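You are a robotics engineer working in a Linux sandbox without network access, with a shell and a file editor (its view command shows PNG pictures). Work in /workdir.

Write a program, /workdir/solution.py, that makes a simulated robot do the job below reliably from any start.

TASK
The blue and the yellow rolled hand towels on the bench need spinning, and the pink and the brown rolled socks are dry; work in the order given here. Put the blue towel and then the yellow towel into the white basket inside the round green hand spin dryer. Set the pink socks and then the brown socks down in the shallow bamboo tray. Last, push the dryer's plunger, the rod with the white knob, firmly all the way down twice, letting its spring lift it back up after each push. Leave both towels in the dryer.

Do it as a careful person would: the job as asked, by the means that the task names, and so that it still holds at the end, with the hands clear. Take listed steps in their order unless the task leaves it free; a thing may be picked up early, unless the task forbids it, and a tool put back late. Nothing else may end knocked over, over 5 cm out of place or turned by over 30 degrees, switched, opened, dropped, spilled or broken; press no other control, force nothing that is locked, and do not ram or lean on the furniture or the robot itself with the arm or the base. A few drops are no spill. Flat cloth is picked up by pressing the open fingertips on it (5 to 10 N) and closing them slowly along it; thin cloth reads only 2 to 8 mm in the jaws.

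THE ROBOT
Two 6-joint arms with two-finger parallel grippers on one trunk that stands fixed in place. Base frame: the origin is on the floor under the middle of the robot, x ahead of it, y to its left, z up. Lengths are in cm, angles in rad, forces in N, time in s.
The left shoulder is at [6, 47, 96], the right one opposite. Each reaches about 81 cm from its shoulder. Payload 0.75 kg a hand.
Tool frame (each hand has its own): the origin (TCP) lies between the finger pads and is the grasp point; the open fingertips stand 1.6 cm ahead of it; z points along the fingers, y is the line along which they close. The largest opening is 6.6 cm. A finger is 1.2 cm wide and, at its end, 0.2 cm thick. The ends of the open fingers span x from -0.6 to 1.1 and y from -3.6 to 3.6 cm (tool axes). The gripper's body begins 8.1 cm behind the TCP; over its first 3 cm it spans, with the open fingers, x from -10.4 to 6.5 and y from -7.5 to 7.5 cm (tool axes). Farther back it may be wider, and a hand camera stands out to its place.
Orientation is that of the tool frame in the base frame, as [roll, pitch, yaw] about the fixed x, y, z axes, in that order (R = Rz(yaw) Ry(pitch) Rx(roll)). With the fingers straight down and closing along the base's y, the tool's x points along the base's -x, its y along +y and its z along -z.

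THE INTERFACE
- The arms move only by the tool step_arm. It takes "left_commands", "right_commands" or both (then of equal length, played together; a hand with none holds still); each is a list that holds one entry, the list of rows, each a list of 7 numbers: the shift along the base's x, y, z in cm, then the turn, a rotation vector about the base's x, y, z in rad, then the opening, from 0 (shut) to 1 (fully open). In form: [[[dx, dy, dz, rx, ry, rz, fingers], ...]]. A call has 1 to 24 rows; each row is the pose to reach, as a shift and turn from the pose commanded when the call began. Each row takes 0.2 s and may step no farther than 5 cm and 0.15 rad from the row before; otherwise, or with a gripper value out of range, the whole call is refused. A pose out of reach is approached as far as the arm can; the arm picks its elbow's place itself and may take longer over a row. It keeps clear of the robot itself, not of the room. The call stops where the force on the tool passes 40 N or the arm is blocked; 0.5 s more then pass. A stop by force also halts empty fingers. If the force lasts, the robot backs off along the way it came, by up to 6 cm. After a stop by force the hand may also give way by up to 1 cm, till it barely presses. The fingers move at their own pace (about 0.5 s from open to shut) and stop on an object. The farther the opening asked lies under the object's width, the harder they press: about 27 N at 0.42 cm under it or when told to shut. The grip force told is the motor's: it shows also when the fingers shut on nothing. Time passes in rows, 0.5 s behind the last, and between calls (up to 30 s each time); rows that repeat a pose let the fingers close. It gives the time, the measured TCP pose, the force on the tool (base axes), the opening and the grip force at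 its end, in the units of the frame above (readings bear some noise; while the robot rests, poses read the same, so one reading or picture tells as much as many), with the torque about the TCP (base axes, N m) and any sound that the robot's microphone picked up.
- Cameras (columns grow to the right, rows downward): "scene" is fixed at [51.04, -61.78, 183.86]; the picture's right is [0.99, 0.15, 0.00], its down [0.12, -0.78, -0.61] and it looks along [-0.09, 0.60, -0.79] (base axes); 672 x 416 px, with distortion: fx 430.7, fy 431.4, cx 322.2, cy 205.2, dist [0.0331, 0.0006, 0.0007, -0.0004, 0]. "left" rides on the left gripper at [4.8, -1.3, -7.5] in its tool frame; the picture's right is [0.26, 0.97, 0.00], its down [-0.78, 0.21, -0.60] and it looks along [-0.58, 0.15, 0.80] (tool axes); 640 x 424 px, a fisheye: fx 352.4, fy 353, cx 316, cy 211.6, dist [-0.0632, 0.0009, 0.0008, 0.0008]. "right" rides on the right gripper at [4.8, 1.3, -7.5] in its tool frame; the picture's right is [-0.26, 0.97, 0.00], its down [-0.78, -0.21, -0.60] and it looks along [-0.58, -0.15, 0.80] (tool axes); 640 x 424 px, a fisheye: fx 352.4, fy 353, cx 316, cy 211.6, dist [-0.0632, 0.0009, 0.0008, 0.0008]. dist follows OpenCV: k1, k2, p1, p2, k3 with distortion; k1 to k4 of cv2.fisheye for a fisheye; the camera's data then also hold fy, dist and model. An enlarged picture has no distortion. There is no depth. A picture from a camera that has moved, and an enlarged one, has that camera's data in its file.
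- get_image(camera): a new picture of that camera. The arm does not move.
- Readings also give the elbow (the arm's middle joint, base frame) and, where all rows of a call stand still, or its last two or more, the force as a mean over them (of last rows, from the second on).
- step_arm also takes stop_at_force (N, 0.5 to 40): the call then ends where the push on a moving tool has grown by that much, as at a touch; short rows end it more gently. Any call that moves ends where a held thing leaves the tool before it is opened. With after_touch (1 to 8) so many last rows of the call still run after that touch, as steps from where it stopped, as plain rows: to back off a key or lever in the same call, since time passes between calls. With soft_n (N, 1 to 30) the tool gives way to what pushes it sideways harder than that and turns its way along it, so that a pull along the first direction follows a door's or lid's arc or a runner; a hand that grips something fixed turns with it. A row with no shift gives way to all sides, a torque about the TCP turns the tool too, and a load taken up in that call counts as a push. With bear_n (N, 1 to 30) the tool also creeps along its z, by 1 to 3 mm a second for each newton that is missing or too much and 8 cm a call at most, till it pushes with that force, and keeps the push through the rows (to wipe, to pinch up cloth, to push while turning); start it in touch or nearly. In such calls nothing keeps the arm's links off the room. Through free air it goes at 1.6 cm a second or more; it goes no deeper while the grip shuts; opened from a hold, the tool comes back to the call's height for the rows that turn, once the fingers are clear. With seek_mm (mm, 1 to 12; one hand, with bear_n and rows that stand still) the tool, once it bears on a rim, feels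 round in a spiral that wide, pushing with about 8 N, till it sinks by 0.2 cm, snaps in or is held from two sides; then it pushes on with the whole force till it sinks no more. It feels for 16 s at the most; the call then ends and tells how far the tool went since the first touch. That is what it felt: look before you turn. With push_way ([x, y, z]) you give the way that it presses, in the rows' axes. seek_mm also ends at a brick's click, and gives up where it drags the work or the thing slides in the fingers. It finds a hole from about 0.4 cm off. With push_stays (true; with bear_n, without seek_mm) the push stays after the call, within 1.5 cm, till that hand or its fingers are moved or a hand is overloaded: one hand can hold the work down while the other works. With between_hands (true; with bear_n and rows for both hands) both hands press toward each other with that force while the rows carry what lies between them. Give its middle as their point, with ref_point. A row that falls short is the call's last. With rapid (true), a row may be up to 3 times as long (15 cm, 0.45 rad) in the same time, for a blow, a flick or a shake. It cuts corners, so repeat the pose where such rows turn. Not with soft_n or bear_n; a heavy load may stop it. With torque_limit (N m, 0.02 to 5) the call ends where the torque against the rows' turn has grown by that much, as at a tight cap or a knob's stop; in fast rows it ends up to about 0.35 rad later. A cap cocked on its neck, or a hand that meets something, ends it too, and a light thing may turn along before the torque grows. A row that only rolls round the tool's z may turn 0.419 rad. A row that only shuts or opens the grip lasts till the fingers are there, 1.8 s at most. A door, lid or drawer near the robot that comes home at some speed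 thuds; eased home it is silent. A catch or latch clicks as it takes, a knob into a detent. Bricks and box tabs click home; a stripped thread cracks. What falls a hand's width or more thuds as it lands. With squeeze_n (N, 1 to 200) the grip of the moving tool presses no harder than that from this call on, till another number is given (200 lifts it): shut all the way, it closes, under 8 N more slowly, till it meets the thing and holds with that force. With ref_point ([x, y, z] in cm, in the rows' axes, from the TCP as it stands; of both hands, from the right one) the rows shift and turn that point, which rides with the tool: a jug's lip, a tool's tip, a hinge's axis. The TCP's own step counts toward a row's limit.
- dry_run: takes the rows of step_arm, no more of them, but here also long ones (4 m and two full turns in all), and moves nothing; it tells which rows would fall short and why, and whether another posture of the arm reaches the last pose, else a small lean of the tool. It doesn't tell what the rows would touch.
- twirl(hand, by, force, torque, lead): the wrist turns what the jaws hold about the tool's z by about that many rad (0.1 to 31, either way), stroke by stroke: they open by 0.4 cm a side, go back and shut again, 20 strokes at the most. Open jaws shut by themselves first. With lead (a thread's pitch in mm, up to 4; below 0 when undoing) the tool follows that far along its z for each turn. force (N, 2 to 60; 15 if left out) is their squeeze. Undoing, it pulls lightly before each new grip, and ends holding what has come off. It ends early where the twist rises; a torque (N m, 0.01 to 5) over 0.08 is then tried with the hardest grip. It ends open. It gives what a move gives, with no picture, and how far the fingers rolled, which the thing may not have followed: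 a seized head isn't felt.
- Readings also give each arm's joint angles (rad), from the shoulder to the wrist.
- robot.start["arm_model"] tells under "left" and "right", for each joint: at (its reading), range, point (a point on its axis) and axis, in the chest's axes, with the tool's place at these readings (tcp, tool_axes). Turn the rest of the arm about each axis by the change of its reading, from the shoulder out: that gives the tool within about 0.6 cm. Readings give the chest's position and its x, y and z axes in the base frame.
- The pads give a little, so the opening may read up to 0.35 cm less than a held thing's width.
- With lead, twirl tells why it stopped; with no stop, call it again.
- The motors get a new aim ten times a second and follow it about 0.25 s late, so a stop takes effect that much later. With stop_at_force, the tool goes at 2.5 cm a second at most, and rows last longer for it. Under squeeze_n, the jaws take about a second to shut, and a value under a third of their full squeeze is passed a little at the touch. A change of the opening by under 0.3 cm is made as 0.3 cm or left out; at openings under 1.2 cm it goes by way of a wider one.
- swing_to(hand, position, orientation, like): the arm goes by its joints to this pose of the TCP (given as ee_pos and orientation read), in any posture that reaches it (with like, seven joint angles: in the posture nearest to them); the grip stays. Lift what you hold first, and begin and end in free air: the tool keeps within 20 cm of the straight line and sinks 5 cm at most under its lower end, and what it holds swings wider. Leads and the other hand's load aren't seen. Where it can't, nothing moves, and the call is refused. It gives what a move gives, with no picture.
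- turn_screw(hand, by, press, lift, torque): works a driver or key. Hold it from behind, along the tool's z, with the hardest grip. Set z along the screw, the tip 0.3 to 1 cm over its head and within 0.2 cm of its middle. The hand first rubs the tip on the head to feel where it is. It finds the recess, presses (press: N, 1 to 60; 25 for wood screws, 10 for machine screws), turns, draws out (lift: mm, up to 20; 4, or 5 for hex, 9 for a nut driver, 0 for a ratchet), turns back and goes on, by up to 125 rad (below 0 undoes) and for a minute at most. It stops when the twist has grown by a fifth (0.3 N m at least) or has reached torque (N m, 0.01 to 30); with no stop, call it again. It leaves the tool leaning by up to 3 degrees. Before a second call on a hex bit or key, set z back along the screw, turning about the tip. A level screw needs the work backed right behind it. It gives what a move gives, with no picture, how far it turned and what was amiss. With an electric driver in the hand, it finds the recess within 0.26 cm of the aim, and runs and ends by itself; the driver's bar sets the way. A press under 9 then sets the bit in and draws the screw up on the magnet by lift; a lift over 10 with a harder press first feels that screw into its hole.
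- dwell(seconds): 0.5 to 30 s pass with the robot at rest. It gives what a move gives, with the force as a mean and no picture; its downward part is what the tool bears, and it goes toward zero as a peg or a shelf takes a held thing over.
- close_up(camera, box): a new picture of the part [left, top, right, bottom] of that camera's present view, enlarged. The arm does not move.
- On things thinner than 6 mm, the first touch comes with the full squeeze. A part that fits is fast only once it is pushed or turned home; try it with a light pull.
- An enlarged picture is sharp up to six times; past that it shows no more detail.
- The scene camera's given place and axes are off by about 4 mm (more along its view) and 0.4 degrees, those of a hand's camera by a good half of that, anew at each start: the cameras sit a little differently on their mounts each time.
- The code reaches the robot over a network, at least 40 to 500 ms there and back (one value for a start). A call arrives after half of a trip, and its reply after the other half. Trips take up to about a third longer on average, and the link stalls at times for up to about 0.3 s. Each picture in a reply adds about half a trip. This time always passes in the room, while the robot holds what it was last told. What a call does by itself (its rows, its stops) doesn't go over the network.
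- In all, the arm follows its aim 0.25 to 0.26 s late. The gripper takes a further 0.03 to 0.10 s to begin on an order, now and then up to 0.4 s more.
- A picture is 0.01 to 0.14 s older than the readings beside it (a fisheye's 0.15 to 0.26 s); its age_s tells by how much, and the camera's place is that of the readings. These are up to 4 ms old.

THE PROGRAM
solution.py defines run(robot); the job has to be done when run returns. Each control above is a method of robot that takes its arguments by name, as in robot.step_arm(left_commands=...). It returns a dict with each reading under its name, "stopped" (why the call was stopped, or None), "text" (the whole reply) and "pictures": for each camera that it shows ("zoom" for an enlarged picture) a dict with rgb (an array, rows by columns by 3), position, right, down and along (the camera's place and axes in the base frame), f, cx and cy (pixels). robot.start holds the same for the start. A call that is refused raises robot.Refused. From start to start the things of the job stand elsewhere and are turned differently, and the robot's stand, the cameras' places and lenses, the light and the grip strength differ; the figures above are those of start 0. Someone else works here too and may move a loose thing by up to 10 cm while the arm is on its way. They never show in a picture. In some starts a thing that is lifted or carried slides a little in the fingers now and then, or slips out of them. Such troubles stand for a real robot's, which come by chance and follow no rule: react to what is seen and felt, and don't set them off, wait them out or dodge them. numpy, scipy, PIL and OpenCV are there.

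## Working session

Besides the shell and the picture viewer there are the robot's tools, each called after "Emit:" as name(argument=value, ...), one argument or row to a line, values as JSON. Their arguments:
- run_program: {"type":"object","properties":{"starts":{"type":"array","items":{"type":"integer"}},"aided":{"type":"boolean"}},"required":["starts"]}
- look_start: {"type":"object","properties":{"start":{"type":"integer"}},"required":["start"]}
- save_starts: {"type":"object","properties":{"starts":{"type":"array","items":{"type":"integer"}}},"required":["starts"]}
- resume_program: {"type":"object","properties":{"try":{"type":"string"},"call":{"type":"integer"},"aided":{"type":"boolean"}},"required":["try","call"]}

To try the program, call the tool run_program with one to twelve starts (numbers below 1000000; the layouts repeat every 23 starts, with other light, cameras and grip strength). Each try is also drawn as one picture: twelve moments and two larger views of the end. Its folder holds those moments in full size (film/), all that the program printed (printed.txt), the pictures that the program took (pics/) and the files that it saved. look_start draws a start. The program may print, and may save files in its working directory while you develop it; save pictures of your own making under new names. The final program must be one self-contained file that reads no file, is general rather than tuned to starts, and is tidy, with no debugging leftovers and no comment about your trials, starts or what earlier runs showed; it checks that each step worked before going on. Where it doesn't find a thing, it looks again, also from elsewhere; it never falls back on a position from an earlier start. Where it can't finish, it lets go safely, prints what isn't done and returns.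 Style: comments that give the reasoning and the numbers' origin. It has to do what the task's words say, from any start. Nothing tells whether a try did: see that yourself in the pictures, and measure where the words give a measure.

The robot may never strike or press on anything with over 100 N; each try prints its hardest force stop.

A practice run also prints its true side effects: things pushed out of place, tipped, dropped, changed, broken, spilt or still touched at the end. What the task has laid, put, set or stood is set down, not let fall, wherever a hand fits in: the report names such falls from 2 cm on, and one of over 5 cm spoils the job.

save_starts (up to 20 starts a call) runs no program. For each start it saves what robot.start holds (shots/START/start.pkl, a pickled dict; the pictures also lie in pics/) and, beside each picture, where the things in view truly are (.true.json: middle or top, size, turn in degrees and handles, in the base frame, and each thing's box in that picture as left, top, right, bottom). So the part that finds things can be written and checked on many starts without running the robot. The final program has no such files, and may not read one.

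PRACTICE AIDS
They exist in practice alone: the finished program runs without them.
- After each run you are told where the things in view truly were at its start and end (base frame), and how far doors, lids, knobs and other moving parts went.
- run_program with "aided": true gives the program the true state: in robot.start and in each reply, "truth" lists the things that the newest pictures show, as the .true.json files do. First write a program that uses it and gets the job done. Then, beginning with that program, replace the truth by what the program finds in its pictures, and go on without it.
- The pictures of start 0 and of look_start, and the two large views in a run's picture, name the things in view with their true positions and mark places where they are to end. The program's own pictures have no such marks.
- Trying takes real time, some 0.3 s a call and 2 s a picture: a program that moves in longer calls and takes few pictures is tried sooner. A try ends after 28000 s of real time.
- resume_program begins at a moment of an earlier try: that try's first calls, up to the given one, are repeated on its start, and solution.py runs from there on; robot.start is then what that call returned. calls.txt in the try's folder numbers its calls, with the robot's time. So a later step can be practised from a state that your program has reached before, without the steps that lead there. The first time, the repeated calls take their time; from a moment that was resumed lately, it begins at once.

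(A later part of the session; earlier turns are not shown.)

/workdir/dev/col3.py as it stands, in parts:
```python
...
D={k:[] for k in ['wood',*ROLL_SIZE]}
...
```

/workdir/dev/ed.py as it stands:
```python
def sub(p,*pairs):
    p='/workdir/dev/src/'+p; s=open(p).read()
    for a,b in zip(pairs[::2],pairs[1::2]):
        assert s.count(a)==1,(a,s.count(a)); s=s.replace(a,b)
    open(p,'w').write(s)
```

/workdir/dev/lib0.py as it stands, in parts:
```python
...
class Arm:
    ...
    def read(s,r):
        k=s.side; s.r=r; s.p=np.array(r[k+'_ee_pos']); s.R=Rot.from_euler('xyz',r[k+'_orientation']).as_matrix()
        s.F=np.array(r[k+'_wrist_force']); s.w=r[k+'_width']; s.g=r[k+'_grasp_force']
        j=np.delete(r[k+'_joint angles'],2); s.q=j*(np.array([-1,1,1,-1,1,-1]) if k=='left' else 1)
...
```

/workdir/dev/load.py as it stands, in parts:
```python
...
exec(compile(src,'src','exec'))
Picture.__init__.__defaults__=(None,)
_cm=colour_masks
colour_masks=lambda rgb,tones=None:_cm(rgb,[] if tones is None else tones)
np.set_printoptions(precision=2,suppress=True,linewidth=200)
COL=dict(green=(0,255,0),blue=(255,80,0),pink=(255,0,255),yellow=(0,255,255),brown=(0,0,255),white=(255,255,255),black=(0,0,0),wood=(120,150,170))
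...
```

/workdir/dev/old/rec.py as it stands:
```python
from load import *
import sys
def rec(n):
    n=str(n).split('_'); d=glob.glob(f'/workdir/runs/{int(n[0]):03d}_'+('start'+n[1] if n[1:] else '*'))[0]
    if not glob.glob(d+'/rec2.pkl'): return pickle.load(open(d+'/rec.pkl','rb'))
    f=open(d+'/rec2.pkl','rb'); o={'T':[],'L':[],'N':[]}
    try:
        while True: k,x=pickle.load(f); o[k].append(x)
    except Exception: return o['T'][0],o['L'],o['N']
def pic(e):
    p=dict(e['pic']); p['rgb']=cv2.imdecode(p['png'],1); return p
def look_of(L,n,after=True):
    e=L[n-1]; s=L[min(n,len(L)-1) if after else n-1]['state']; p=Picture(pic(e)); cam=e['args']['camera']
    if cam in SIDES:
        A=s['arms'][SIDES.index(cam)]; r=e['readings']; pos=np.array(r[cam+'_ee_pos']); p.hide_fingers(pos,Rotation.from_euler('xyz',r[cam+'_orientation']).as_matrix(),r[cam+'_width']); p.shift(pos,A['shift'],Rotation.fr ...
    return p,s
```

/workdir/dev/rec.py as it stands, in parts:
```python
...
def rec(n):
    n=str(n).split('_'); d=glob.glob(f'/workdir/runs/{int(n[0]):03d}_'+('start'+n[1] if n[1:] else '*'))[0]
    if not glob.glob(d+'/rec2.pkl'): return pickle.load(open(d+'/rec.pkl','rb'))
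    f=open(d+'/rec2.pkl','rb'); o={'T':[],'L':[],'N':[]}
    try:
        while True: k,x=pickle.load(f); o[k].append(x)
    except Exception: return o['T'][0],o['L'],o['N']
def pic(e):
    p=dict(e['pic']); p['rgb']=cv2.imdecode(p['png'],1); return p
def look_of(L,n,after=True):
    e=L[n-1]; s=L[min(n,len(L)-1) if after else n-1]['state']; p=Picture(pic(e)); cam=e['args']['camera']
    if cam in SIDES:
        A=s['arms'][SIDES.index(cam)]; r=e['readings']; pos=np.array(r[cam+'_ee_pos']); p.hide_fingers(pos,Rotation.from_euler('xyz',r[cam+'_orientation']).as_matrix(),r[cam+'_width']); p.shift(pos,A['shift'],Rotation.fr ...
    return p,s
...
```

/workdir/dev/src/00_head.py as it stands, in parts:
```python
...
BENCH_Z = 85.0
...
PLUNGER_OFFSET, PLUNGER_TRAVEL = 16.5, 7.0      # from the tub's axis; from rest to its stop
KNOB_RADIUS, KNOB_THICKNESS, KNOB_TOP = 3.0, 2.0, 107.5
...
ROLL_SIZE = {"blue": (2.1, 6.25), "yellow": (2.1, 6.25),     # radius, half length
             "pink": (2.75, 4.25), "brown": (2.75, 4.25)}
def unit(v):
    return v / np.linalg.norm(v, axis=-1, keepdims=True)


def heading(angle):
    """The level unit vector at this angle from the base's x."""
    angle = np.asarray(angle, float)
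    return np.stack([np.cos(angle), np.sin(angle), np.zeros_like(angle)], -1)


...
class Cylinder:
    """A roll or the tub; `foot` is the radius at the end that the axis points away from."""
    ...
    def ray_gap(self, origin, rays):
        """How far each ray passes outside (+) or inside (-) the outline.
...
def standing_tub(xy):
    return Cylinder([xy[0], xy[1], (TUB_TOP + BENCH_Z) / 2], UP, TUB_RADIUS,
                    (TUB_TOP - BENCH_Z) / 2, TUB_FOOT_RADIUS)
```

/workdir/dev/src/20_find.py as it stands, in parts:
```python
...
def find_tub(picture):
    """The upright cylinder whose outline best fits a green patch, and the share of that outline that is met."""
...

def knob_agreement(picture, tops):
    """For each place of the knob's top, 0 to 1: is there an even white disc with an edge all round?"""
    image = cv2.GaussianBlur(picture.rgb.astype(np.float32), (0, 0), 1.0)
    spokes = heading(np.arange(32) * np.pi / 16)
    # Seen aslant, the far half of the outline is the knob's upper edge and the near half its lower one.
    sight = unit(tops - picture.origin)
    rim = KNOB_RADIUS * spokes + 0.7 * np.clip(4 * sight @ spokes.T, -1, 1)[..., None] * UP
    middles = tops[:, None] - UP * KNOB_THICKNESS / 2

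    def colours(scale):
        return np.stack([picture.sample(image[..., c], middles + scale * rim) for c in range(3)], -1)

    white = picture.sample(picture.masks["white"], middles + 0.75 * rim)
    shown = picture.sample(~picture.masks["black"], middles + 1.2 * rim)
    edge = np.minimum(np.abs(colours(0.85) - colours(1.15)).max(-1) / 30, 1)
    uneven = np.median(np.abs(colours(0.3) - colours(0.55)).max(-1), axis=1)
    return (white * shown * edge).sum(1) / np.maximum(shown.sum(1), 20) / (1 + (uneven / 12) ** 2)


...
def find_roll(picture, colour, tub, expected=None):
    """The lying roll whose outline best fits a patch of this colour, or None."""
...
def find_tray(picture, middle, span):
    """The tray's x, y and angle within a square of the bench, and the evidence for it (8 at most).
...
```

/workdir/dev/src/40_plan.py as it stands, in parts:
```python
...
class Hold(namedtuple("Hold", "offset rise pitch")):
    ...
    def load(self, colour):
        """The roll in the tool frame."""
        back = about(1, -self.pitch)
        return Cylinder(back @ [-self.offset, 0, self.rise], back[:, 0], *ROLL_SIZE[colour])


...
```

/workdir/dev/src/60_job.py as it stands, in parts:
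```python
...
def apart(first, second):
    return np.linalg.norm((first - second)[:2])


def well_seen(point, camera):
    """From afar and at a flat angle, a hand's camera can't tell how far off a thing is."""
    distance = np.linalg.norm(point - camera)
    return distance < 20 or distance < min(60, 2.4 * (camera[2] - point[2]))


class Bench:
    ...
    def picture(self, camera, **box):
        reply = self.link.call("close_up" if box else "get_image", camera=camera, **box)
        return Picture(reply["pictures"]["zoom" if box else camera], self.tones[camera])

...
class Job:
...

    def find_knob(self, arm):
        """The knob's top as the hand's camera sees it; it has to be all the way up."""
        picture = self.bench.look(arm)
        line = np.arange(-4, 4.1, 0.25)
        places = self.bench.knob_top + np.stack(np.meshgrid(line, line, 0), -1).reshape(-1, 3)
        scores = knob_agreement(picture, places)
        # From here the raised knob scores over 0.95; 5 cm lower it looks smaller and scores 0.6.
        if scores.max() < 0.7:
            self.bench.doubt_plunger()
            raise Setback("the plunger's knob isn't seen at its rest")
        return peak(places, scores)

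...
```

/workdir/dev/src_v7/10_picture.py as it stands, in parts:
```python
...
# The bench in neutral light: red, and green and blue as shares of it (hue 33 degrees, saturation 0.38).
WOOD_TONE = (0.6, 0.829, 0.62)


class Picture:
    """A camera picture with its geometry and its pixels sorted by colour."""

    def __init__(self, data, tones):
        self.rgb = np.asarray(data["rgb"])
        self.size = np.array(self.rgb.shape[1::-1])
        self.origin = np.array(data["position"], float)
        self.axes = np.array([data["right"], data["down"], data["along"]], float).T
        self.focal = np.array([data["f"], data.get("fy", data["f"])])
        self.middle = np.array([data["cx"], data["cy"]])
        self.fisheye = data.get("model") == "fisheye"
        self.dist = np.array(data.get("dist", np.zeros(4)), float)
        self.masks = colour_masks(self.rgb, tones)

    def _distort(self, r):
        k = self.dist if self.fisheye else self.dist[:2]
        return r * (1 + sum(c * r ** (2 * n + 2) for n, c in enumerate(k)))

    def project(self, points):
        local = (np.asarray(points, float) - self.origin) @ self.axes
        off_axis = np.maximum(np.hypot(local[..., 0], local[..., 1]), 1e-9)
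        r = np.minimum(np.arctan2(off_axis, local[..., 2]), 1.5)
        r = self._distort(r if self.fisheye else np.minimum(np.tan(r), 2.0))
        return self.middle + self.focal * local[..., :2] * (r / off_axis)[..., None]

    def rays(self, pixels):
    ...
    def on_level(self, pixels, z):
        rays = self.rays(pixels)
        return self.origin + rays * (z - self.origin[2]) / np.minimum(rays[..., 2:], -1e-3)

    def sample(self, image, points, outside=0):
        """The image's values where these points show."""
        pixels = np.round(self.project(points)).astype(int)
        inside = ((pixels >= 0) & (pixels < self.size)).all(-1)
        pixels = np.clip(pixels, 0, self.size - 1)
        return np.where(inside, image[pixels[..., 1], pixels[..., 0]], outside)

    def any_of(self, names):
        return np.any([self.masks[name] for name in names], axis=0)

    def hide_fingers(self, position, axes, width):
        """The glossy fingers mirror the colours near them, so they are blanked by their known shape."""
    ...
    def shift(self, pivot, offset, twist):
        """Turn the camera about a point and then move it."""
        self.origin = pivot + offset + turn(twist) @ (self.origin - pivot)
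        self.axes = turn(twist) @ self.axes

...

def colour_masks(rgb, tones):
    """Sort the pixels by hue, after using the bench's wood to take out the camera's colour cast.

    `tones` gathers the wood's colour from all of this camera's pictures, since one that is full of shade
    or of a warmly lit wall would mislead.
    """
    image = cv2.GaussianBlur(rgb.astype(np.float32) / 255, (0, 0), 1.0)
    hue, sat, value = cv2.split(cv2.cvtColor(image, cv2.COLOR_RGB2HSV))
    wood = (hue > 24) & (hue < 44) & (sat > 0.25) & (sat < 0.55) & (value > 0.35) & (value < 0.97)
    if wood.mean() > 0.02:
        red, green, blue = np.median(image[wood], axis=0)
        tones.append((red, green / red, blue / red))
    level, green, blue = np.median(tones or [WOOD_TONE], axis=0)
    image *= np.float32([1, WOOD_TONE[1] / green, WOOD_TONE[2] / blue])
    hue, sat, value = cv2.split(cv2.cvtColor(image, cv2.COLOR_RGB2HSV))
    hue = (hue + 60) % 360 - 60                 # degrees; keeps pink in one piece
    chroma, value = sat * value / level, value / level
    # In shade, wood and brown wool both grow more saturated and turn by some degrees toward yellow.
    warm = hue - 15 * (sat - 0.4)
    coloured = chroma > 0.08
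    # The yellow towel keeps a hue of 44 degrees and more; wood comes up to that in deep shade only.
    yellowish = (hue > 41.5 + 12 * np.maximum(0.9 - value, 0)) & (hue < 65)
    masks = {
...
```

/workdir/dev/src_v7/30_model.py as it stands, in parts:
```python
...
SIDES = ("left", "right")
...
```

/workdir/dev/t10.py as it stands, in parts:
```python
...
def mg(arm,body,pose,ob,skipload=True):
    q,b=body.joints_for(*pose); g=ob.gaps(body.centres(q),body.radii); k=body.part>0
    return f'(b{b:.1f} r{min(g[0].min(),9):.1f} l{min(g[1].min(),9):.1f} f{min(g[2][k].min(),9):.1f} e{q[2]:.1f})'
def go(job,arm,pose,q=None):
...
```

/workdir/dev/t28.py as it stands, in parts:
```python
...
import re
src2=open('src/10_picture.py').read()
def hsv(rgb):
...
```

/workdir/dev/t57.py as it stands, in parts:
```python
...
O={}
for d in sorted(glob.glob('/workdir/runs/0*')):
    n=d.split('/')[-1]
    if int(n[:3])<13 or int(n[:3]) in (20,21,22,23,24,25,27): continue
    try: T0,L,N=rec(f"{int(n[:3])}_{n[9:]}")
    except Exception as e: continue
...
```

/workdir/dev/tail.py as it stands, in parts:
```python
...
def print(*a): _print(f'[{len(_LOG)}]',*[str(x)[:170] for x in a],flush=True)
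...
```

```bash
cd /workdir/dev; cp -r src src_v8; cat > e.py <<'E'
from ed import sub
sub('10_picture.py',
'''WOOD_TONE = (0.6, 0.829, 0.62)
''','''WOOD_TONE = (0.6, 0.829, 0.62)
# The robot faces the bench, so the middle of its reach lies on the wood.
BENCH_POINTS = np.stack(np.meshgrid(np.arange(44, 68, 0.75), np.arange(-50, 26, 0.75), BENCH_Z), -1).reshape(-1, 3)
''',
'''    """A camera picture with its geometry and its pixels sorted by colour."""

    def __init__(self, data, tones):
        self.rgb = np.asarray(data["rgb"])
''','''    """A camera picture with its geometry and its pixels sorted by colour.

    `tones` gathers the wood's colour from all of this camera's pictures, since one alone may be full of shade.
    """

    def __init__(self, data, tones, tub):
        self.rgb = np.asarray(data["rgb"])
        self.smooth = cv2.GaussianBlur(self.rgb.astype(np.float32) / 255, (0, 0), 1.0)
''',
'''        self.masks = colour_masks(self.rgb, tones)
''','''        tones.extend(self._wood_tones(tub))
        self.masks = colour_masks(self.smooth, np.median(tones or [WOOD_TONE], axis=0))

    def _wood_tones(self, tub):
        """The colour of the bench's brighter half, if enough of it shows. In warm light
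        the white basket and the walls look like wood, so the bench is picked out by where it is."""
        points = BENCH_POINTS
        if tub is not None:
            points = points[tub.ray_gap(self.origin, unit(points - self.origin)) > 2]
        colours = self.colours(points)
        hue, sat, value = cv2.cvtColor(colours[None], cv2.COLOR_RGB2HSV)[0].T
        bare = (hue > 12) & (hue < 50) & (sat > 0.2) & (sat < 0.75) & (value > 0.25) & (value < 0.97)
        if bare.sum() < 100:
            return []
        red, green, blue = np.median(colours[bare & (value >= np.median(value[bare]))], axis=0)
        return [(red, green / red, blue / red)]
''',
'''    def any_of(self, names):''','''    def colours(self, points):
        return np.stack([self.sample(self.smooth[..., channel], points) for channel in range(3)], -1)

    def any_of(self, names):''',
'''def colour_masks(rgb, tones):
    """Sort the pixels by hue, after using the bench's wood to take out the camera's colour cast.

    `tones` gathers the wood's colour from all of this camera's pictures, since one that is full of shade
    or of a warmly lit wall would mislead.
    """
    image = cv2.GaussianBlur(rgb.astype(np.float32) / 255, (0, 0), 1.0)
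    hue, sat, value = cv2.split(cv2.cvtColor(image, cv2.COLOR_RGB2HSV))
    wood = (hue > 24) & (hue < 44) & (sat > 0.25) & (sat < 0.55) & (value > 0.35) & (value < 0.97)
    if wood.mean() > 0.02:
        red, green, blue = np.median(image[wood], axis=0)
        tones.append((red, green / red, blue / red))
    level, green, blue = np.median(tones or [WOOD_TONE], axis=0)
    image *= np.float32([1, WOOD_TONE[1] / green, WOOD_TONE[2] / blue])
''','''def colour_masks(image, tone):
    """Sort the pixels by hue, after using the wood's `tone` to take out the camera's colour cast."""
    level, green, blue = tone
    image = image * np.float32([1, WOOD_TONE[1] / green, WOOD_TONE[2] / blue])
''')
sub('20_find.py',
'''    image = cv2.GaussianBlur(picture.rgb.astype(np.float32), (0, 0), 1.0)
    spokes =''','''    spokes =''',
'''        return np.stack([picture.sample(image[..., c], middles + scale * rim) for c in range(3)], -1)
''','''        return 255 * picture.colours(middles + scale * rim)
''')
sub('60_job.py','self.tones[camera])','self.tones[camera], self.tub)')
E
python3 e.py
python3 - <<'E'
s=open('load.py').read()
s=s.replace('''Picture.__init__.__defaults__=(None,)
_cm=colour_masks
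colour_masks=lambda rgb,tones=None:_cm(rgb,[] if tones is None else tones)
''','''_pi=Picture.__init__
Picture.__init__=lambda self,data,tones=None,tub=None:_pi(self,data,[] if tones is None else tones,tub)
''')
open('load.py','w').write(s)
E
cat > t59.py <<'E'
# regression old (src_v8) against new masks with running tones. t59.py part parts
from rec import *
OLD={}; exec(''.join(open(f).read() for f in sorted(glob.glob('/workdir/dev/src_v8/*.py'))),OLD)
part,parts=int(sys.argv[1]),int(sys.argv[2]); O=[]
ds=[d for d in sorted(glob.glob('/workdir/runs/0*')) if int(d.split('/')[-1][:3])>=14 and int(d.split('/')[-1][:3]) not in (20,21,22,23,24,25,27)]
for d in ds[part::parts]:
    n=d.split('/')[-1]
    try: T0,L,N=rec(f"{int(n[:3])}_{n[9:]}")
    except Exception as e: continue
    tones=[{k:[] for k in ('scene','left','right')} for _ in (0,1)]
    for e in L[:-1]:
        if 'pic' not in e: continue
        cam=e['args']['camera']; a=e['state']; s=L[e['n']]['state']; tub=None if a['tub'] is None else standing_tub(a['tub'])
        P=[OLD['Picture'](pic(e),tones[0][cam]),Picture(pic(e),tones[1][cam],tub)]
        if s['tub'] is None: continue
        tub=standing_tub(s['tub'])
        if cam in SIDES:
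            A=s['arms'][SIDES.index(cam)]; r=e['readings']; pos=np.array(r[cam+'_ee_pos'])
            for p in P: p.hide_fingers(pos,Rotation.from_euler('xyz',r[cam+'_orientation']).as_matrix(),r[cam+'_width']); p.shift(pos,A['shift'],Rotation.from_matrix(A['twist']).as_rotvec())
        held=[x['colour'] for x in s['arms']]
        for c,(x,ax) in s['rolls'].items():
            if c in held or c in s['unsure']: continue
            roll=Cylinder(x,ax,*ROLL_SIZE[c]); px=P[0].project(x)
            if not ((px>0)&(px<P[0].size)).all() or (cam in SIDES and not well_seen(x,P[0].origin)): continue
            o=[]
            for p in P:
                f=find_roll(p,c,tub,roll); o.append((f.share,f.misfit,apart(f.roll.centre,x)) if f else (0,9,99))
            O.append((n,e['n'],cam,c,*o))
        if 'find_knob' in e['stack']:
            top=np.append(s['tub'][:2],KNOB_TOP)+PLUNGER_OFFSET*heading(s['plunger']); line=np.arange(-4,4.1,.25); places=top+np.stack(np.meshgrid(line,line,0),-1).reshape(-1,3)
            O.append((n,e['n'],cam,'knob',(OLD['knob_agreement'](P[0],places).max(),0,0),(knob_agreement(P[1],places).max(),0,0)))
        if e['n']==1:
            o=[];o2=[]
            for p in P:
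                t,ev=find_tray(p,np.array([50.,15,85]),45); o.append((ev,0,apart(t,L[-1]['state']['tray']))); t,sh=find_tub(p); o2.append((sh,0,apart(t.centre,L[-1]['state']['tub']) if t else 99))
            O.append((n,1,cam,'tray',*o)); O.append((n,1,cam,'tub',*o2))
    pickle.dump(O,open(f'reg{part}.pkl','wb'))
E
export OMP_NUM_THREADS=1 OPENBLAS_NUM_THREADS=1; time (python3 t59.py 0 2 & python3 t59.py 1 2; wait)
```

```text
Traceback (most recent call last):
  File "/workdir/dev/t59.py", line 14, in <module>
    P=[OLD['Picture'](pic(e),tones[0][cam]),Picture(pic(e),tones[1][cam],tub)]
                                            ~~~~~~~^^^^^^^^^^^^^^^^^^^^^^^^^^
  File "/workdir/dev/load.py", line 5, in <lambda>
    Picture.__init__=lambda self,data,tones=None,tub=None:_pi(self,data,[] if tones is None else tones,tub)
                                                          ~~~^^^^^^^^^^^^^^^^^^^^^^^^^^^^^^^^^^^^^^^^^^^^^^
  File "src", line 145, in __init__
  File "src", line 155, in _wood_tones
cv2.error: OpenCV(4.12.0) /io/opencv/modules/imgproc/src/color.cpp:199: error: (-215:Assertion failed) !_src.empty() in function 'cvtColor'

Traceback (most recent call last):
  File "/workdir/dev/t59.py", line 14, in <module>
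    P=[OLD['Picture'](pic(e),tones[0][cam]),Picture(pic(e),tones[1][cam],tub)]
                                            ~~~~~~~^^^^^^^^^^^^^^^^^^^^^^^^^^
  File "/workdir/dev/load.py", line 5, in <lambda>
    Picture.__init__=lambda self,data,tones=None,tub=None:_pi(self,data,[] if tones is None else tones,tub)
                                                          ~~~^^^^^^^^^^^^^^^^^^^^^^^^^^^^^^^^^^^^^^^^^^^^^^
  File "src", line 145, in __init__
  File "src", line 155, in _wood_tones
cv2.error: OpenCV(4.12.0) /io/opencv/modules/imgproc/src/color.cpp:199: error: (-215:Assertion failed) !_src.empty() in function 'cvtColor'


real	0m5.244s
user	0m9.674s
sys	0m0.140s
```

```bash
cd /workdir/dev; cat > e.py <<'E'
from ed import sub
sub('10_picture.py',
'''        points = BENCH_POINTS
        if tub is not None:
            points = points[tub.ray_gap(self.origin, unit(points - self.origin)) > 2]
        colours = self.colours(points)
''','''        colours = self.colours(BENCH_POINTS)
''',
'''        if bare.sum() < 100:
''','''        if tub is not None:
            bare &= tub.ray_gap(self.origin, unit(BENCH_POINTS - self.origin)) > 2
        if bare.sum() < 100:
''')
E
python3 e.py
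export OMP_NUM_THREADS=1 OPENBLAS_NUM_THREADS=1; time (python3 t59.py 0 2 & python3 t59.py 1 2; wait)
```

```text
Still running in the background as job /tmp/bash_jobs.1000/3ec5b10fde79 (pid 2923).
```

```bash
cd /workdir/dev; cat /tmp/bash_jobs.1000/3ec5b10fde79/stderr; cat > t60.py <<'E'
import pickle,numpy as np
np.set_printoptions(precision=2,suppress=True,linewidth=200)
O=sum((pickle.load(open(f'reg{i}.pkl','rb')) for i in (0,1)),[])
for c in ('blue','yellow','pink','brown','knob','tray','tub'):
  for cam in (('scene',),('left','right')):
    S=[o for o in O if o[3]==c and o[2] in cam]
    if not S: continue
    a=np.array([o[4] for o in S],float); b=np.array([o[5] for o in S],float)
    if c in('knob','tray','tub'): print(c,len(S),'min/5%/median',np.percentile(a[:,0],[0,5,50]),np.percentile(b[:,0],[0,5,50]),'far',(a[:,2]>4).sum(),(b[:,2]>4).sum()); continue
    ga,gb=(a[:,2]<3)&(a[:,0]>.6),(b[:,2]<3)&(b[:,0]>.6); both=ga&gb
    print(c,cam[0],len(S),'clear',ga.sum(),gb.sum(),'lost',(ga&~gb).sum(),'won',(gb&~ga).sum(),'misfit mean/99',a[both,1].mean().round(3),b[both,1].mean().round(3),np.percentile(a[both,1],99).round(2),np.percentile(b[both,1],99).round(2),'false',((a[:,2]>4)&(a[:,2]<99)&(a[:,0]>.6)).sum(),((b[:,2]>4)&(b[:,2]<99)&(b[:,0]>.6)).sum())
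    print('    lost',[(o[0][1:].replace('start',''),o[1],*np.round([o[4][0],o[4][1],o[5][0],o[5][1]],2).tolist()) for o,k in zip(S,ga&~gb) if k][:12])
E
python3 t60.py
```

```text
real	11m31.298s
user	22m33.710s
sys	0m2.109s
blue scene 1208 clear 475 465 lost 10 won 0 misfit mean/99 0.046 0.048 0.11 0.12 false 3 6
    lost [('16_71', 3, 0.6, 0.07, 0.6, 0.09), ('17_83', 75, 0.61, 0.09, 0.59, 0.11), ('18_83', 23, 0.61, 0.11, 0.6, 0.12), ('18_83', 24, 0.6, 0.11, 0.6, 0.12), ('18_83', 54, 0.63, 0.11, 0.57, 0.1), ('18_83', 56, 0.61, 0.11, 0.57, 0.1), ('18_83', 77, 0.61, 0.11, 0.56, 0.1), ('18_83', 79, 0.63, 0.11, 0.56, 0.1), ('18_83', 89, 0.62, 0.11, 0.57, 0.1), ('19_71', 3, 0.6, 0.07, 0.59, 0.09)]
blue left 745 clear 453 457 lost 1 won 5 misfit mean/99 0.022 0.025 0.11 0.13 false 0 4
    lost [('17_83', 98, 0.61, 0.1, 0.59, 0.11)]
yellow scene 1157 clear 727 724 lost 8 won 5 misfit mean/99 0.03 0.034 0.09 0.12 false 1 2
    lost [('16_71', 62, 0.66, 0.1, 0.64, 0.08), ('16_71', 81, 0.68, 0.1, 0.66, 0.07), ('16_71', 89, 0.68, 0.1, 0.66, 0.07), ('16_71', 100, 0.69, 0.1, 0.66, 0.07), ('16_74', 14, 0.64, 0.01, 0.59, 0.0), ('16_74', 40, 0.61, 0.01, 0.59, 0.01), ('16_74', 83, 0.77, 0.05, 0.6, 0.26), ('28_120', 37, 1.0, 0.01, 1.0, 0.01)]
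yellow left 892 clear 589 588 lost 6 won 5 misfit mean/99 0.026 0.026 0.18 0.18 false 5 3
    lost [('14_21', 38, 0.66, 0.0, 0.59, 0.04), ('14_24', 114, 0.62, 0.05, 0.58, 0.07), ('26_92', 115, 0.61, 0.03, 0.58, 0.03), ('28_119', 141, 0.66, 0.09, 0.6, 0.04), ('17_85', 70, 0.96, 0.59, 0.96, 0.58), ('26_86', 92, 0.8, 0.12, 0.0, 9.0)]
pink scene 1333 clear 1198 1195 lost 3 won 0 misfit mean/99 0.02 0.023 0.1 0.1 false 0 0
    lost [('15_66', 81, 0.6, 0.12, 0.57, 0.03), ('16_89', 56, 0.64, 0.01, 0.6, 0.0), ('19_71', 36, 0.85, 0.09, 0.72, 0.27)]
pink left 847 clear 487 485 lost 2 won 0 misfit mean/99 0.026 0.027 0.15 0.14 false 12 15
    lost [('17_84', 81, 0.6, 0.0, 0.59, 0.0), ('16_70', 102, 0.6, 0.01, 0.6, 0.0)]
brown scene 1332 clear 1222 1226 lost 2 won 6 misfit mean/99 0.037 0.036 0.27 0.25 false 0 0
    lost [('14_35', 43, 0.64, 0.01, 0.59, 0.03), ('16_75', 42, 0.62, 0.02, 0.57, 0.02)]
brown left 517 clear 351 351 lost 4 won 4 misfit mean/99 0.055 0.062 0.36 0.38 false 0 0
    lost [('28_122', 70, 0.63, 0.2, 0.56, 0.23), ('16_72', 5, 0.61, 0.02, 0.6, 0.01), ('17_81', 67, 0.84, 0.35, 0.0, 9.0), ('18_92', 68, 0.75, 0.12, 0.0, 9.0)]
knob 218 min/5%/median [0.01 0.31 0.99] [0.09 0.95 0.99] far 0 0
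tray 70 min/5%/median [1.37 3.45 6.57] [1.37 3.45 6.57] far 1 1
tub 70 min/5%/median [0.53 0.57 0.76] [0.53 0.56 0.75] far 0 0
```

```bash
cd /workdir/dev; cat > t57.py <<'E'
# cache subsampled pixels per picture: colour, ground point, hidden by tub
from rec import *
OLD={}; exec(''.join(open(f).read() for f in sorted(glob.glob('/workdir/dev/src_v8/*.py'))),OLD)
O={}
for d in sorted(glob.glob('/workdir/runs/0*')):
    n=d.split('/')[-1]
    if int(n[:3])<13 or int(n[:3]) in (20,21,22,23,24,25,27): continue
    try: T0,L,N=rec(f"{int(n[:3])}_{n[9:]}")
    except Exception as e: continue
    for e in L:
        if 'pic' not in e: continue
        cam=e['args']['camera']; t=[]; p=OLD['Picture'](pic(e),t); s=e['state']
        image=cv2.GaussianBlur(p.rgb.astype(np.float32)/255,(0,0),1.0)
        px=np.mgrid[:p.size[0]:10,:p.size[1]:10].reshape(2,-1).T
        hid=standing_tub(s['tub']).ray_gap(p.origin,p.rays(px))<2 if s['tub'] is not None else np.zeros(len(px),bool)
        O.setdefault((n,cam),[]).append((e['n'],t[0] if t else None,image[px[:,1],px[:,0]],p.on_level(px,85)[:,:2].astype(np.float32),hid))
pickle.dump(O,open('grid.pkl','wb'))
E
time python3 t57.py; cat > t58.py <<'E'
import pickle,numpy as np,cv2
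np.set_printoptions(precision=3,suppress=True,linewidth=200)
O=pickle.load(open('grid.pkl','rb'))
def geo(c,xy,hid,x0,h0,s1):
    h,s,v=cv2.cvtColor(c[None],cv2.COLOR_RGB2HSV)[0].T
    w=(h>h0)&(h<44)&(s>.25)&(s<s1)&(v>.35)&(v<.97)&~hid&(xy>[x0,-65]).all(1)&(xy<[80,60]).all(1)
    if w.mean()<.02: return None
    r,g,b=np.median(c[w],0); return r,g/r,b/r
for par in ((18,24,.55),(18,20,.6),(40,20,.6),(18,20,.65),(18,18,.7)):
    R=[]; print(par)
    for k,v in O.items():
        a=np.array([x[1] for x in v if x[1]]); g=np.array([y for y in (geo(*x[2:],*par) for x in v) if y])
        if k==('028_start119','right') or k==('026_start86','right'): print('   ',k,np.median(a,0),np.median(g,0),g.std(0),len(g),len(v))
        if len(a)<2 or len(g)<2 or k==('028_start119','right'): continue
        R.append((k,np.median(g,0)-np.median(a,0),g.std(0),len(g)/len(v)))
    for cam in ('scene','left','right'):
        S=[r for r in R if r[0][1]==cam]; D=np.array([r[1] for r in S]); print('  ',cam,'diff',np.median(D,0),'sd',D.std(0),'max',np.abs(D).max(0),'within',np.mean([r[2] for r in S],0),round(np.mean([r[3] for r in S]),2))
E
python3 t58.py; python3 - <<'E'
import pickle
O=sum((pickle.load(open(f'/workdir/dev/reg{i}.pkl','rb')) for i in (0,1)),[])
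print([(o[0],o[1],round(o[4][0],2),round(o[5][0],2)) for o in O if o[3]=='knob' and min(o[4][0],o[5][0])<.9])
print([(o[0],o[1],o[2],o[3],[round(float(x),2) for x in o[4]],[round(float(x),2) for x in o[5]]) for o in O if o[3]=='blue' and 4<o[5][2]<99 and o[5][0]>.6])
E
```

```text
(18, 24, 0.55)
    ('026_start86', 'right') [0.706 0.792 0.602] [0.694 0.771 0.521] [0.061 0.039 0.066] 14 19
    ('028_start119', 'right') [0.566 0.829 0.635] [0.748 0.708 0.484] [0.043 0.031 0.05 ] 11 21
   scene diff [0.009 0.001 0.002] sd [0.01  0.005 0.01 ] max [0.037 0.017 0.028] within [0.014 0.004 0.008] 1.0
   left diff [0.002 0.    0.   ] sd [0.005 0.002 0.004] max [0.019 0.009 0.014] within [0.045 0.007 0.021] 0.99
   right diff [0.002 0.001 0.   ] sd [0.012 0.006 0.017] max [0.028 0.025 0.081] within [0.046 0.01  0.03 ] 0.84
(18, 20, 0.6)
    ('026_start86', 'right') [0.706 0.792 0.602] [0.69  0.768 0.508] [0.069 0.039 0.07 ] 14 19
    ('028_start119', 'right') [0.566 0.829 0.635] [0.667 0.686 0.451] [0.052 0.011 0.026] 19 21
   scene diff [0.005 0.001 0.001] sd [0.011 0.005 0.01 ] max [0.035 0.015 0.028] within [0.014 0.003 0.008] 1.0
   left diff [-0.004 -0.001 -0.001] sd [0.007 0.003 0.006] max [0.019 0.013 0.028] within [0.045 0.007 0.022] 0.99
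   right diff [-0.     0.    -0.001] sd [0.014 0.007 0.019] max [0.056 0.029 0.094] within [0.048 0.01  0.031] 0.84
(40, 20, 0.6)
    ('026_start86', 'right') [0.706 0.792 0.602] [0.702 0.757 0.5  ] [0.088 0.01  0.032] 13 19
    ('028_start119', 'right') [0.566 0.829 0.635] [0.677 0.68  0.443] [0.037 0.006 0.012] 18 21
   scene diff [ 0.003 -0.002 -0.004] sd [0.013 0.005 0.012] max [0.034 0.015 0.037] within [0.015 0.004 0.009] 1.0
   left diff [-0.006 -0.002 -0.006] sd [0.012 0.003 0.008] max [0.049 0.015 0.041] within [0.049 0.007 0.023] 0.98
   right diff [-0.001 -0.002 -0.005] sd [0.018 0.008 0.021] max [0.059 0.035 0.101] within [0.046 0.008 0.027] 0.81
(18, 20, 0.65)
    ('026_start86', 'right') [0.706 0.792 0.602] [0.687 0.768 0.505] [0.072 0.04  0.072] 14 19
    ('028_start119', 'right') [0.566 0.829 0.635] [0.654 0.687 0.445] [0.059 0.013 0.026] 19 21
   scene diff [0.003 0.    0.   ] sd [0.011 0.005 0.01 ] max [0.034 0.014 0.028] within [0.014 0.004 0.008] 1.0
   left diff [-0.008 -0.001 -0.002] sd [0.009 0.003 0.007] max [0.032 0.011 0.035] within [0.046 0.007 0.022] 0.99
   right diff [-0.001  0.    -0.001] sd [0.015 0.007 0.019] max [0.069 0.033 0.097] within [0.049 0.01  0.032] 0.84
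(18, 18, 0.7)
    ('026_start86', 'right') [0.706 0.792 0.602] [0.685 0.766 0.505] [0.073 0.04  0.073] 14 19
    ('028_start119', 'right') [0.566 0.829 0.635] [0.65  0.688 0.449] [0.061 0.013 0.029] 19 21
   scene diff [ 0.003  0.    -0.001] sd [0.011 0.005 0.01 ] max [0.034 0.014 0.029] within [0.014 0.004 0.008] 1.0
   left diff [-0.011 -0.001 -0.003] sd [0.01  0.002 0.008] max [0.041 0.009 0.04 ] within [0.045 0.007 0.022] 0.99
   right diff [-0.001  0.    -0.001] sd [0.015 0.007 0.019] max [0.08  0.034 0.097] within [0.049 0.01  0.032] 0.84
[('028_start119', 141, np.float64(0.25), np.float64(0.99)), ('028_start119', 149, np.float64(0.05), np.float64(0.99)), ('028_start119', 155, np.float64(0.04), np.float64(0.99)), ('028_start119', 161, np.float64(0.05), np.float64(0.99)), ('028_start119', 167, np.float64(0.02), np.float64(0.98)), ('028_start119', 173, np.float64(0.02), np.float64(0.99)), ('028_start119', 179, np.float64(0.01), np.float64(0.99)), ('016_start76', 113, np.float64(0.23), np.float64(0.12)), ('016_start76', 119, np.float64(0.27), np.float64(0.09)), ('016_start76', 125, np.float64(0.32), np.float64(0.13)), ('016_start76', 131, np.float64(0.29), np.float64(0.12)), ('016_start76', 137, np.float64(0.33), np.float64(0.15)), ('016_start76', 143, np.float64(0.31), np.float64(0.12)), ('016_start76', 149, np.float64(0.3), np.float64(0.13)), ('026_start80', 122, np.float64(0.89), np.float64(0.89))]
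[('014_start21', 126, 'scene', 'blue', [0.67, 0.09, 8.19], [0.65, 0.08, 8.39]), ('014_start35', 53, 'scene', 'blue', [0.17, 0.01, 0.38], [0.92, 0.17, 43.69]), ('014_start35', 62, 'scene', 'blue', [0.16, 0.0, 0.41], [0.97, 0.33, 43.65]), ('014_start35', 63, 'scene', 'blue', [0.16, 0.0, 0.41], [0.97, 0.38, 43.64]), ('028_start119', 147, 'right', 'blue', [0.46, 0.12, 8.29], [0.71, 0.09, 9.66]), ('028_start119', 155, 'right', 'blue', [0.0, 9.0, 99.0], [0.61, 0.09, 11.62]), ('028_start119', 161, 'right', 'blue', [0.0, 9.0, 99.0], [0.61, 0.08, 11.31]), ('028_start119', 173, 'right', 'blue', [0.0, 9.0, 99.0], [0.63, 0.08, 11.37]), ('028_start138', 13, 'scene', 'blue', [0.8, 0.25, 47.26], [0.73, 0.2, 47.2]), ('028_start138', 32, 'scene', 'blue', [0.0, 9.0, 99.0], [0.76, 0.47, 47.86])]
real	1m22.038s
user	1m18.403s
sys	0m5.578s
```

```bash
cd /workdir/dev; cat > t61.py <<'E'
import pickle,numpy as np,cv2
from load import *
O=pickle.load(open('grid.pkl','rb')); R={}
def geo(c,xy,hid):
    h,s,v=cv2.cvtColor(c[None],cv2.COLOR_RGB2HSV)[0].T
    w=(h>15)&(h<50)&(s>.15)&(s<.75)&(v>.3)&(v<.97)&~hid&(xy>[42,-65]).all(1)&(xy<[70,30]).all(1)
    if w.mean()<.02: return None
    r,g,b=np.median(c[w],0); return r,g/r,b/r
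for k,v in O.items():
    g=np.array([y for y in (geo(*x[2:]) for x in v) if y])
    if len(g): R.setdefault(int(k[0][9:]),{})[k[1]]=np.median(g,0)
im=np.full((600,900,3),255,np.uint8)
for s,d in R.items():
    for c,t in d.items():
        p=(int((t[2]-.35)*2000),int(600-(t[1]-.64)*2000)); col=dict(scene=(0,0,0),left=(255,0,0),right=(0,0,255))[c]; cv2.circle(im,p,3,col,-1)
        if abs(t[1]-.829)>.045 or abs(t[2]-.6)>.08: cv2.putText(im,str(s),p,0,.4,col)
for b in np.arange(.4,.8,.1): cv2.putText(im,f'b{b:.1f}',(int((b-.35)*2000),595),0,.5,(0,0,0))
for g in np.arange(.7,.95,.1): cv2.putText(im,f'g{g:.1f}',(0,int(600-(g-.64)*2000)),0,.5,(0,0,0))
cv2.imwrite('a.png',im); print(R[119],R[86]); A=np.array([t for d in R.values() for t in d.values()]); print(len(A),np.percentile(A,[0,2,50,98,100],axis=0))
E
python3 t61.py
```

```text
{'scene': array([0.66, 0.84, 0.65], dtype=float32), 'left': array([0.53, 0.85, 0.59], dtype=float32), 'right': array([0.63, 0.68, 0.42], dtype=float32)} {'scene': array([0.7 , 0.85, 0.6 ], dtype=float32), 'right': array([0.71, 0.76, 0.5 ], dtype=float32), 'left': array([0.63, 0.79, 0.54], dtype=float32)}
172 [[0.38 0.68 0.42]
 [0.45 0.77 0.5 ]
 [0.57 0.83 0.58]
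 [0.77 0.88 0.67]
 [0.8  0.9  0.68]]
```

View /workdir/dev/a.png

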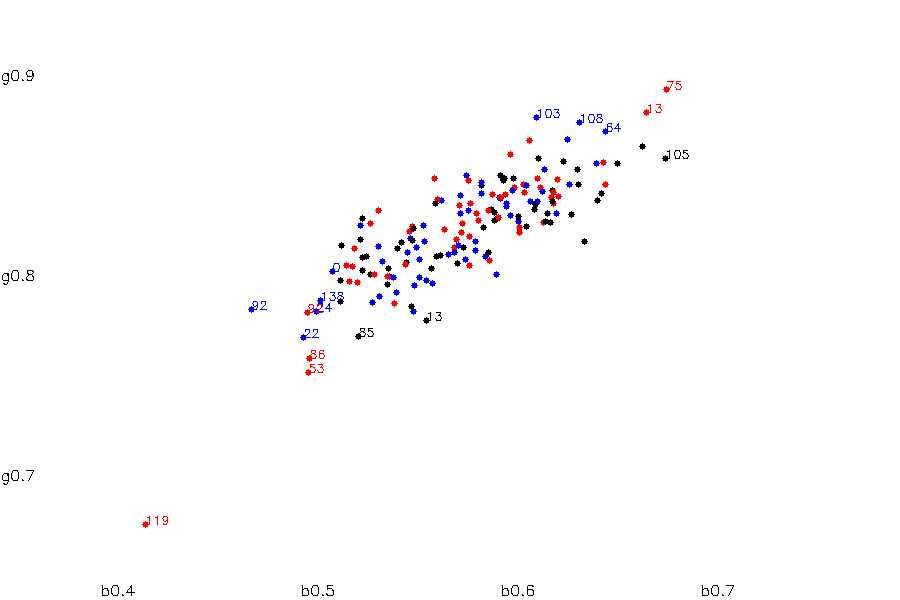

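```bash
cd /workdir/dev; cat > t58.py <<'E'
import pickle,numpy as np,cv2
np.set_printoptions(precision=3,suppress=True,linewidth=200)
O=pickle.load(open('grid.pkl','rb'))
def geo(c,xy,hid,x1,y1,h0,h1,s0,s1,two):
    h,s,v=cv2.cvtColor(c[None],cv2.COLOR_RGB2HSV)[0].T
    on=(v>.35)&(v<.97)&~hid&(xy>[40,-65]).all(1)&(xy<[x1,y1]).all(1)
    w=(h>h0)&(h<h1)&(s>s0)&(s<s1)&on
    if w.mean()<.02: return None
    r,g,b=np.median(c[w],0); return r,g/r,b/r
for par in ((80,60,20,44,.25,.6,0),(80,60,12,70,.12,.75,0),(72,45,12,70,.12,.75,0),(72,45,15,65,.15,.7,0)):
    R=[]; print(par)
    for k,v in O.items():
        a=np.array([x[1] for x in v if x[1]]); G=[geo(*x[2:],*par) for x in v]; g=np.array([y for y in G if y])
        if k==('028_start119','right') or k==('026_start86','right'): print('   ',k,np.median(a,0),np.median(g,0),g.std(0),len(g),len(v))
        if len(a)<2 or len(g)<2 or k==('028_start119','right'): continue
        run=np.array([np.median(g[:i+1],0) for i in range(len(g))])
        R.append((k,np.median(g,0)-np.median(a,0),g.std(0),len(g)/len(v),np.abs(run-run[-1]).max(0),G[0] is None))
    for cam in ('scene','left','right'):
        S=[r for r in R if r[0][1]==cam]; D=np.array([r[1] for r in S]); print('  ',cam,'diff',np.median(D,0),'sd',D.std(0),'max',np.abs(D).max(0),'within',np.mean([r[2] for r in S],0),round(np.mean([r[3] for r in S]),2),'drift',np.percentile([r[4] for r in S],[50,100],axis=0).ravel(),'first none',sum(r[5] for r in S))
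E
python3 t58.py
```

```text
(80, 60, 20, 44, 0.25, 0.6, 0)
    ('026_start86', 'right') [0.706 0.792 0.602] [0.702 0.757 0.5  ] [0.088 0.01  0.032] 13 19
    ('028_start119', 'right') [0.566 0.829 0.635] [0.677 0.68  0.443] [0.037 0.006 0.012] 18 21
   scene diff [ 0.003 -0.002 -0.004] sd [0.013 0.005 0.012] max [0.034 0.015 0.037] within [0.015 0.004 0.009] 1.0 drift [0.011 0.003 0.006 0.051 0.011 0.018] first none 0
   left diff [-0.006 -0.002 -0.006] sd [0.012 0.003 0.008] max [0.049 0.015 0.041] within [0.049 0.007 0.023] 0.98 drift [0.045 0.006 0.026 0.123 0.019 0.072] first none 0
   right diff [-0.001 -0.002 -0.005] sd [0.018 0.008 0.021] max [0.059 0.035 0.101] within [0.046 0.008 0.027] 0.81 drift [0.048 0.008 0.029 0.134 0.025 0.085] first none 1
(80, 60, 12, 70, 0.12, 0.75, 0)
    ('026_start86', 'right') [0.706 0.792 0.602] [0.702 0.759 0.508] [0.092 0.01  0.037] 13 19
    ('028_start119', 'right') [0.566 0.829 0.635] [0.623 0.701 0.499] [0.049 0.042 0.052] 19 21
   scene diff [0.004 0.006 0.008] sd [0.015 0.014 0.022] max [0.045 0.057 0.085] within [0.013 0.009 0.014] 1.0 drift [0.011 0.006 0.009 0.048 0.023 0.044] first none 0
   left diff [-0.013  0.004  0.001] sd [0.013 0.006 0.018] max [0.064 0.02  0.048] within [0.047 0.014 0.048] 0.99 drift [0.048 0.008 0.054 0.129 0.086 0.17 ] first none 0
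   right diff [-0.001  0.002 -0.007] sd [0.017 0.009 0.021] max [0.067 0.033 0.093] within [0.047 0.01  0.036] 0.83 drift [0.048 0.01  0.037 0.131 0.025 0.104] first none 0
(72, 45, 12, 70, 0.12, 0.75, 0)
    ('026_start86', 'right') [0.706 0.792 0.602] [0.704 0.758 0.509] [0.099 0.013 0.04 ] 13 19
    ('028_start119', 'right') [0.566 0.829 0.635] [0.61  0.723 0.495] [0.068 0.04  0.046] 18 21
   scene diff [-0.005  0.001 -0.006] sd [0.019 0.007 0.016] max [0.057 0.024 0.041] within [0.018 0.005 0.013] 1.0 drift [0.011 0.006 0.009 0.06  0.035 0.035] first none 0
   left diff [-0.017  0.002 -0.007] sd [0.019 0.005 0.018] max [0.074 0.013 0.054] within [0.052 0.012 0.044] 0.98 drift [0.047 0.006 0.046 0.125 0.052 0.119] first none 0
   right diff [-0.006  0.001 -0.01 ] sd [0.019 0.01  0.023] max [0.084 0.034 0.093] within [0.047 0.01  0.04 ] 0.77 drift [0.053 0.012 0.045 0.165 0.035 0.132] first none 1
(72, 45, 15, 65, 0.15, 0.7, 0)
    ('026_start86', 'right') [0.706 0.792 0.602] [0.705 0.759 0.507] [0.099 0.013 0.039] 13 19
    ('028_start119', 'right') [0.566 0.829 0.635] [0.641 0.68  0.435] [0.064 0.009 0.028] 18 21
   scene diff [-0.005  0.001 -0.006] sd [0.019 0.007 0.015] max [0.058 0.023 0.039] within [0.018 0.005 0.012] 1.0 drift [0.012 0.004 0.008 0.061 0.033 0.026] first none 0
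   left diff [-0.015  0.001 -0.008] sd [0.017 0.004 0.015] max [0.062 0.011 0.051] within [0.052 0.01  0.035] 0.98 drift [0.047 0.006 0.04  0.122 0.023 0.097] first none 0
   right diff [-0.006  0.001 -0.01 ] sd [0.02  0.009 0.022] max [0.081 0.033 0.094] within [0.047 0.01  0.037] 0.76 drift [0.053 0.012 0.039 0.164 0.036 0.132] first none 1
```

```bash
cd /workdir/dev; cat > t58.py <<'E'
import pickle,numpy as np,cv2
np.set_printoptions(precision=3,suppress=True,linewidth=200)
O=pickle.load(open('grid.pkl','rb'))
def med(c): r,g,b=np.median(c,0); return np.array([r,g/r,b/r])
def geo(c,xy,hid,mode,cast):
    c=np.minimum(c*np.float32(cast),1)
    h,s,v=cv2.cvtColor(c[None],cv2.COLOR_RGB2HSV)[0].T
    on=(v>.3)&(v<.97)&~hid&(xy>[40,-65]).all(1)&(xy<[80,60]).all(1)
    nar=(h>20)&(h<44)&(s>.25)&(s<.6)&on; wide=(h>10)&(h<75)&(s>.13)&(s<.75)&on
    if mode==0: w=nar
    if mode==1: w=nar if nar.sum()>wide.sum()/4 else wide
    if mode==2:
        if wide.mean()<.02: return None
        t=med(c[wide]); h,s,v=cv2.cvtColor((c*np.float32([1,.829/t[1],.62/t[2]]))[None],cv2.COLOR_RGB2HSV)[0].T; w=on&(h>24)&(h<44)&(s>.25)&(s<.55)
    if w.mean()<.02: return None
    t=med(c[w]); return t/[cast[0],cast[1]/cast[0],cast[2]/cast[0]]
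REF={k:np.median([y for y in (geo(*x[2:],0,(1,1,1)) for x in v) if y is not None] or [[0,0,0]],0) for k,v in O.items()}
for cast in ((1,1,1),(1.15,.95,.83),(.85,1.03,1.17),(.93,1.08,.93),(1.05,.92,1.05)):
  for mode in (0,1,2):
    R=[];none=0
    for k,v in O.items():
        if k==('028_start119','right') and cast!=(1,1,1) or len(v)<3: continue
        g=np.array([y for y in (geo(*x[2:],mode,cast) for x in v) if y is not None])
        if len(g)<2: none+=1; continue
        R.append([np.abs(np.median(g[:n],0)-REF[k])[1:] for n in (1,3,99)])
    R=np.array(R); print(cast,mode,'none',none,*[f'| n{n}: {np.percentile(R[:,i],90,axis=0)} max {R[:,i].max(0)}' for i,n in enumerate((1,3,99))])
E
python3 t58.py
```

```text
(1, 1, 1) 0 none 0 | n1: [0.01  0.042] max [0.025 0.086] | n3: [0.009 0.034] max [0.023 0.07 ] | n99: [0. 0.] max [0. 0.]
(1, 1, 1) 1 none 0 | n1: [0.01  0.042] max [0.025 0.086] | n3: [0.009 0.034] max [0.023 0.07 ] | n99: [0. 0.] max [0. 0.]
(1, 1, 1) 2 none 0 | n1: [0.016 0.047] max [0.101 0.205] | n3: [0.012 0.047] max [0.037 0.101] | n99: [0.004 0.008] max [0.016 0.038]
(1.15, 0.95, 0.83) 0 none 0 | n1: [0.047 0.117] max [0.1   0.204] | n3: [0.035 0.081] max [0.094 0.197] | n99: [0.036 0.087] max [0.099 0.193]
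(1.15, 0.95, 0.83) 1 none 0 | n1: [0.047 0.117] max [0.1   0.204] | n3: [0.035 0.079] max [0.094 0.136] | n99: [0.034 0.081] max [0.099 0.193]
(1.15, 0.95, 0.83) 2 none 0 | n1: [0.019 0.062] max [0.18  0.461] | n3: [0.011 0.043] max [0.048 0.089] | n99: [0.009 0.024] max [0.043 0.069]
(0.85, 1.03, 1.17) 0 none 203 | n1: [0.21  0.255] max [0.222 0.299] | n3: [0.212 0.251] max [0.22  0.299] | n99: [0.211 0.251] max [0.215 0.285]
(0.85, 1.03, 1.17) 1 none 0 | n1: [0.013 0.058] max [0.045 0.204] | n3: [0.012 0.081] max [0.043 0.204] | n99: [0.012 0.054] max [0.035 0.168]
(0.85, 1.03, 1.17) 2 none 1 | n1: [0.009 0.036] max [0.029 0.094] | n3: [0.013 0.055] max [0.032 0.126] | n99: [0.005 0.018] max [0.01  0.056]
(0.93, 1.08, 0.93) 0 none 204 | n1: [0.185 0.16 ] max [0.193 0.207] | n3: [0.167 0.132] max [0.18  0.169] | n99: [0.167 0.132] max [0.18  0.169]
(0.93, 1.08, 0.93) 1 none 0 | n1: [0.016 0.044] max [0.025 0.091] | n3: [0.009 0.053] max [0.023 0.113] | n99: [0.006 0.01 ] max [0.014 0.046]
(0.93, 1.08, 0.93) 2 none 0 | n1: [0.013 0.045] max [0.025 0.103] | n3: [0.011 0.046] max [0.024 0.1  ] | n99: [0.003 0.008] max [0.016 0.038]
(1.05, 0.92, 1.05) 0 none 7 | n1: [0.021 0.085] max [0.047 0.137] | n3: [0.02  0.088] max [0.055 0.135] | n99: [0.021 0.087] max [0.043 0.135]
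(1.05, 0.92, 1.05) 1 none 0 | n1: [0.018 0.067] max [0.025 0.094] | n3: [0.018 0.079] max [0.043 0.111] | n99: [0.015 0.065] max [0.023 0.093]
(1.05, 0.92, 1.05) 2 none 0 | n1: [0.011 0.039] max [0.025 0.093] | n3: [0.012 0.047] max [0.025 0.101] | n99: [0.003 0.008] max [0.014 0.04 ]
```

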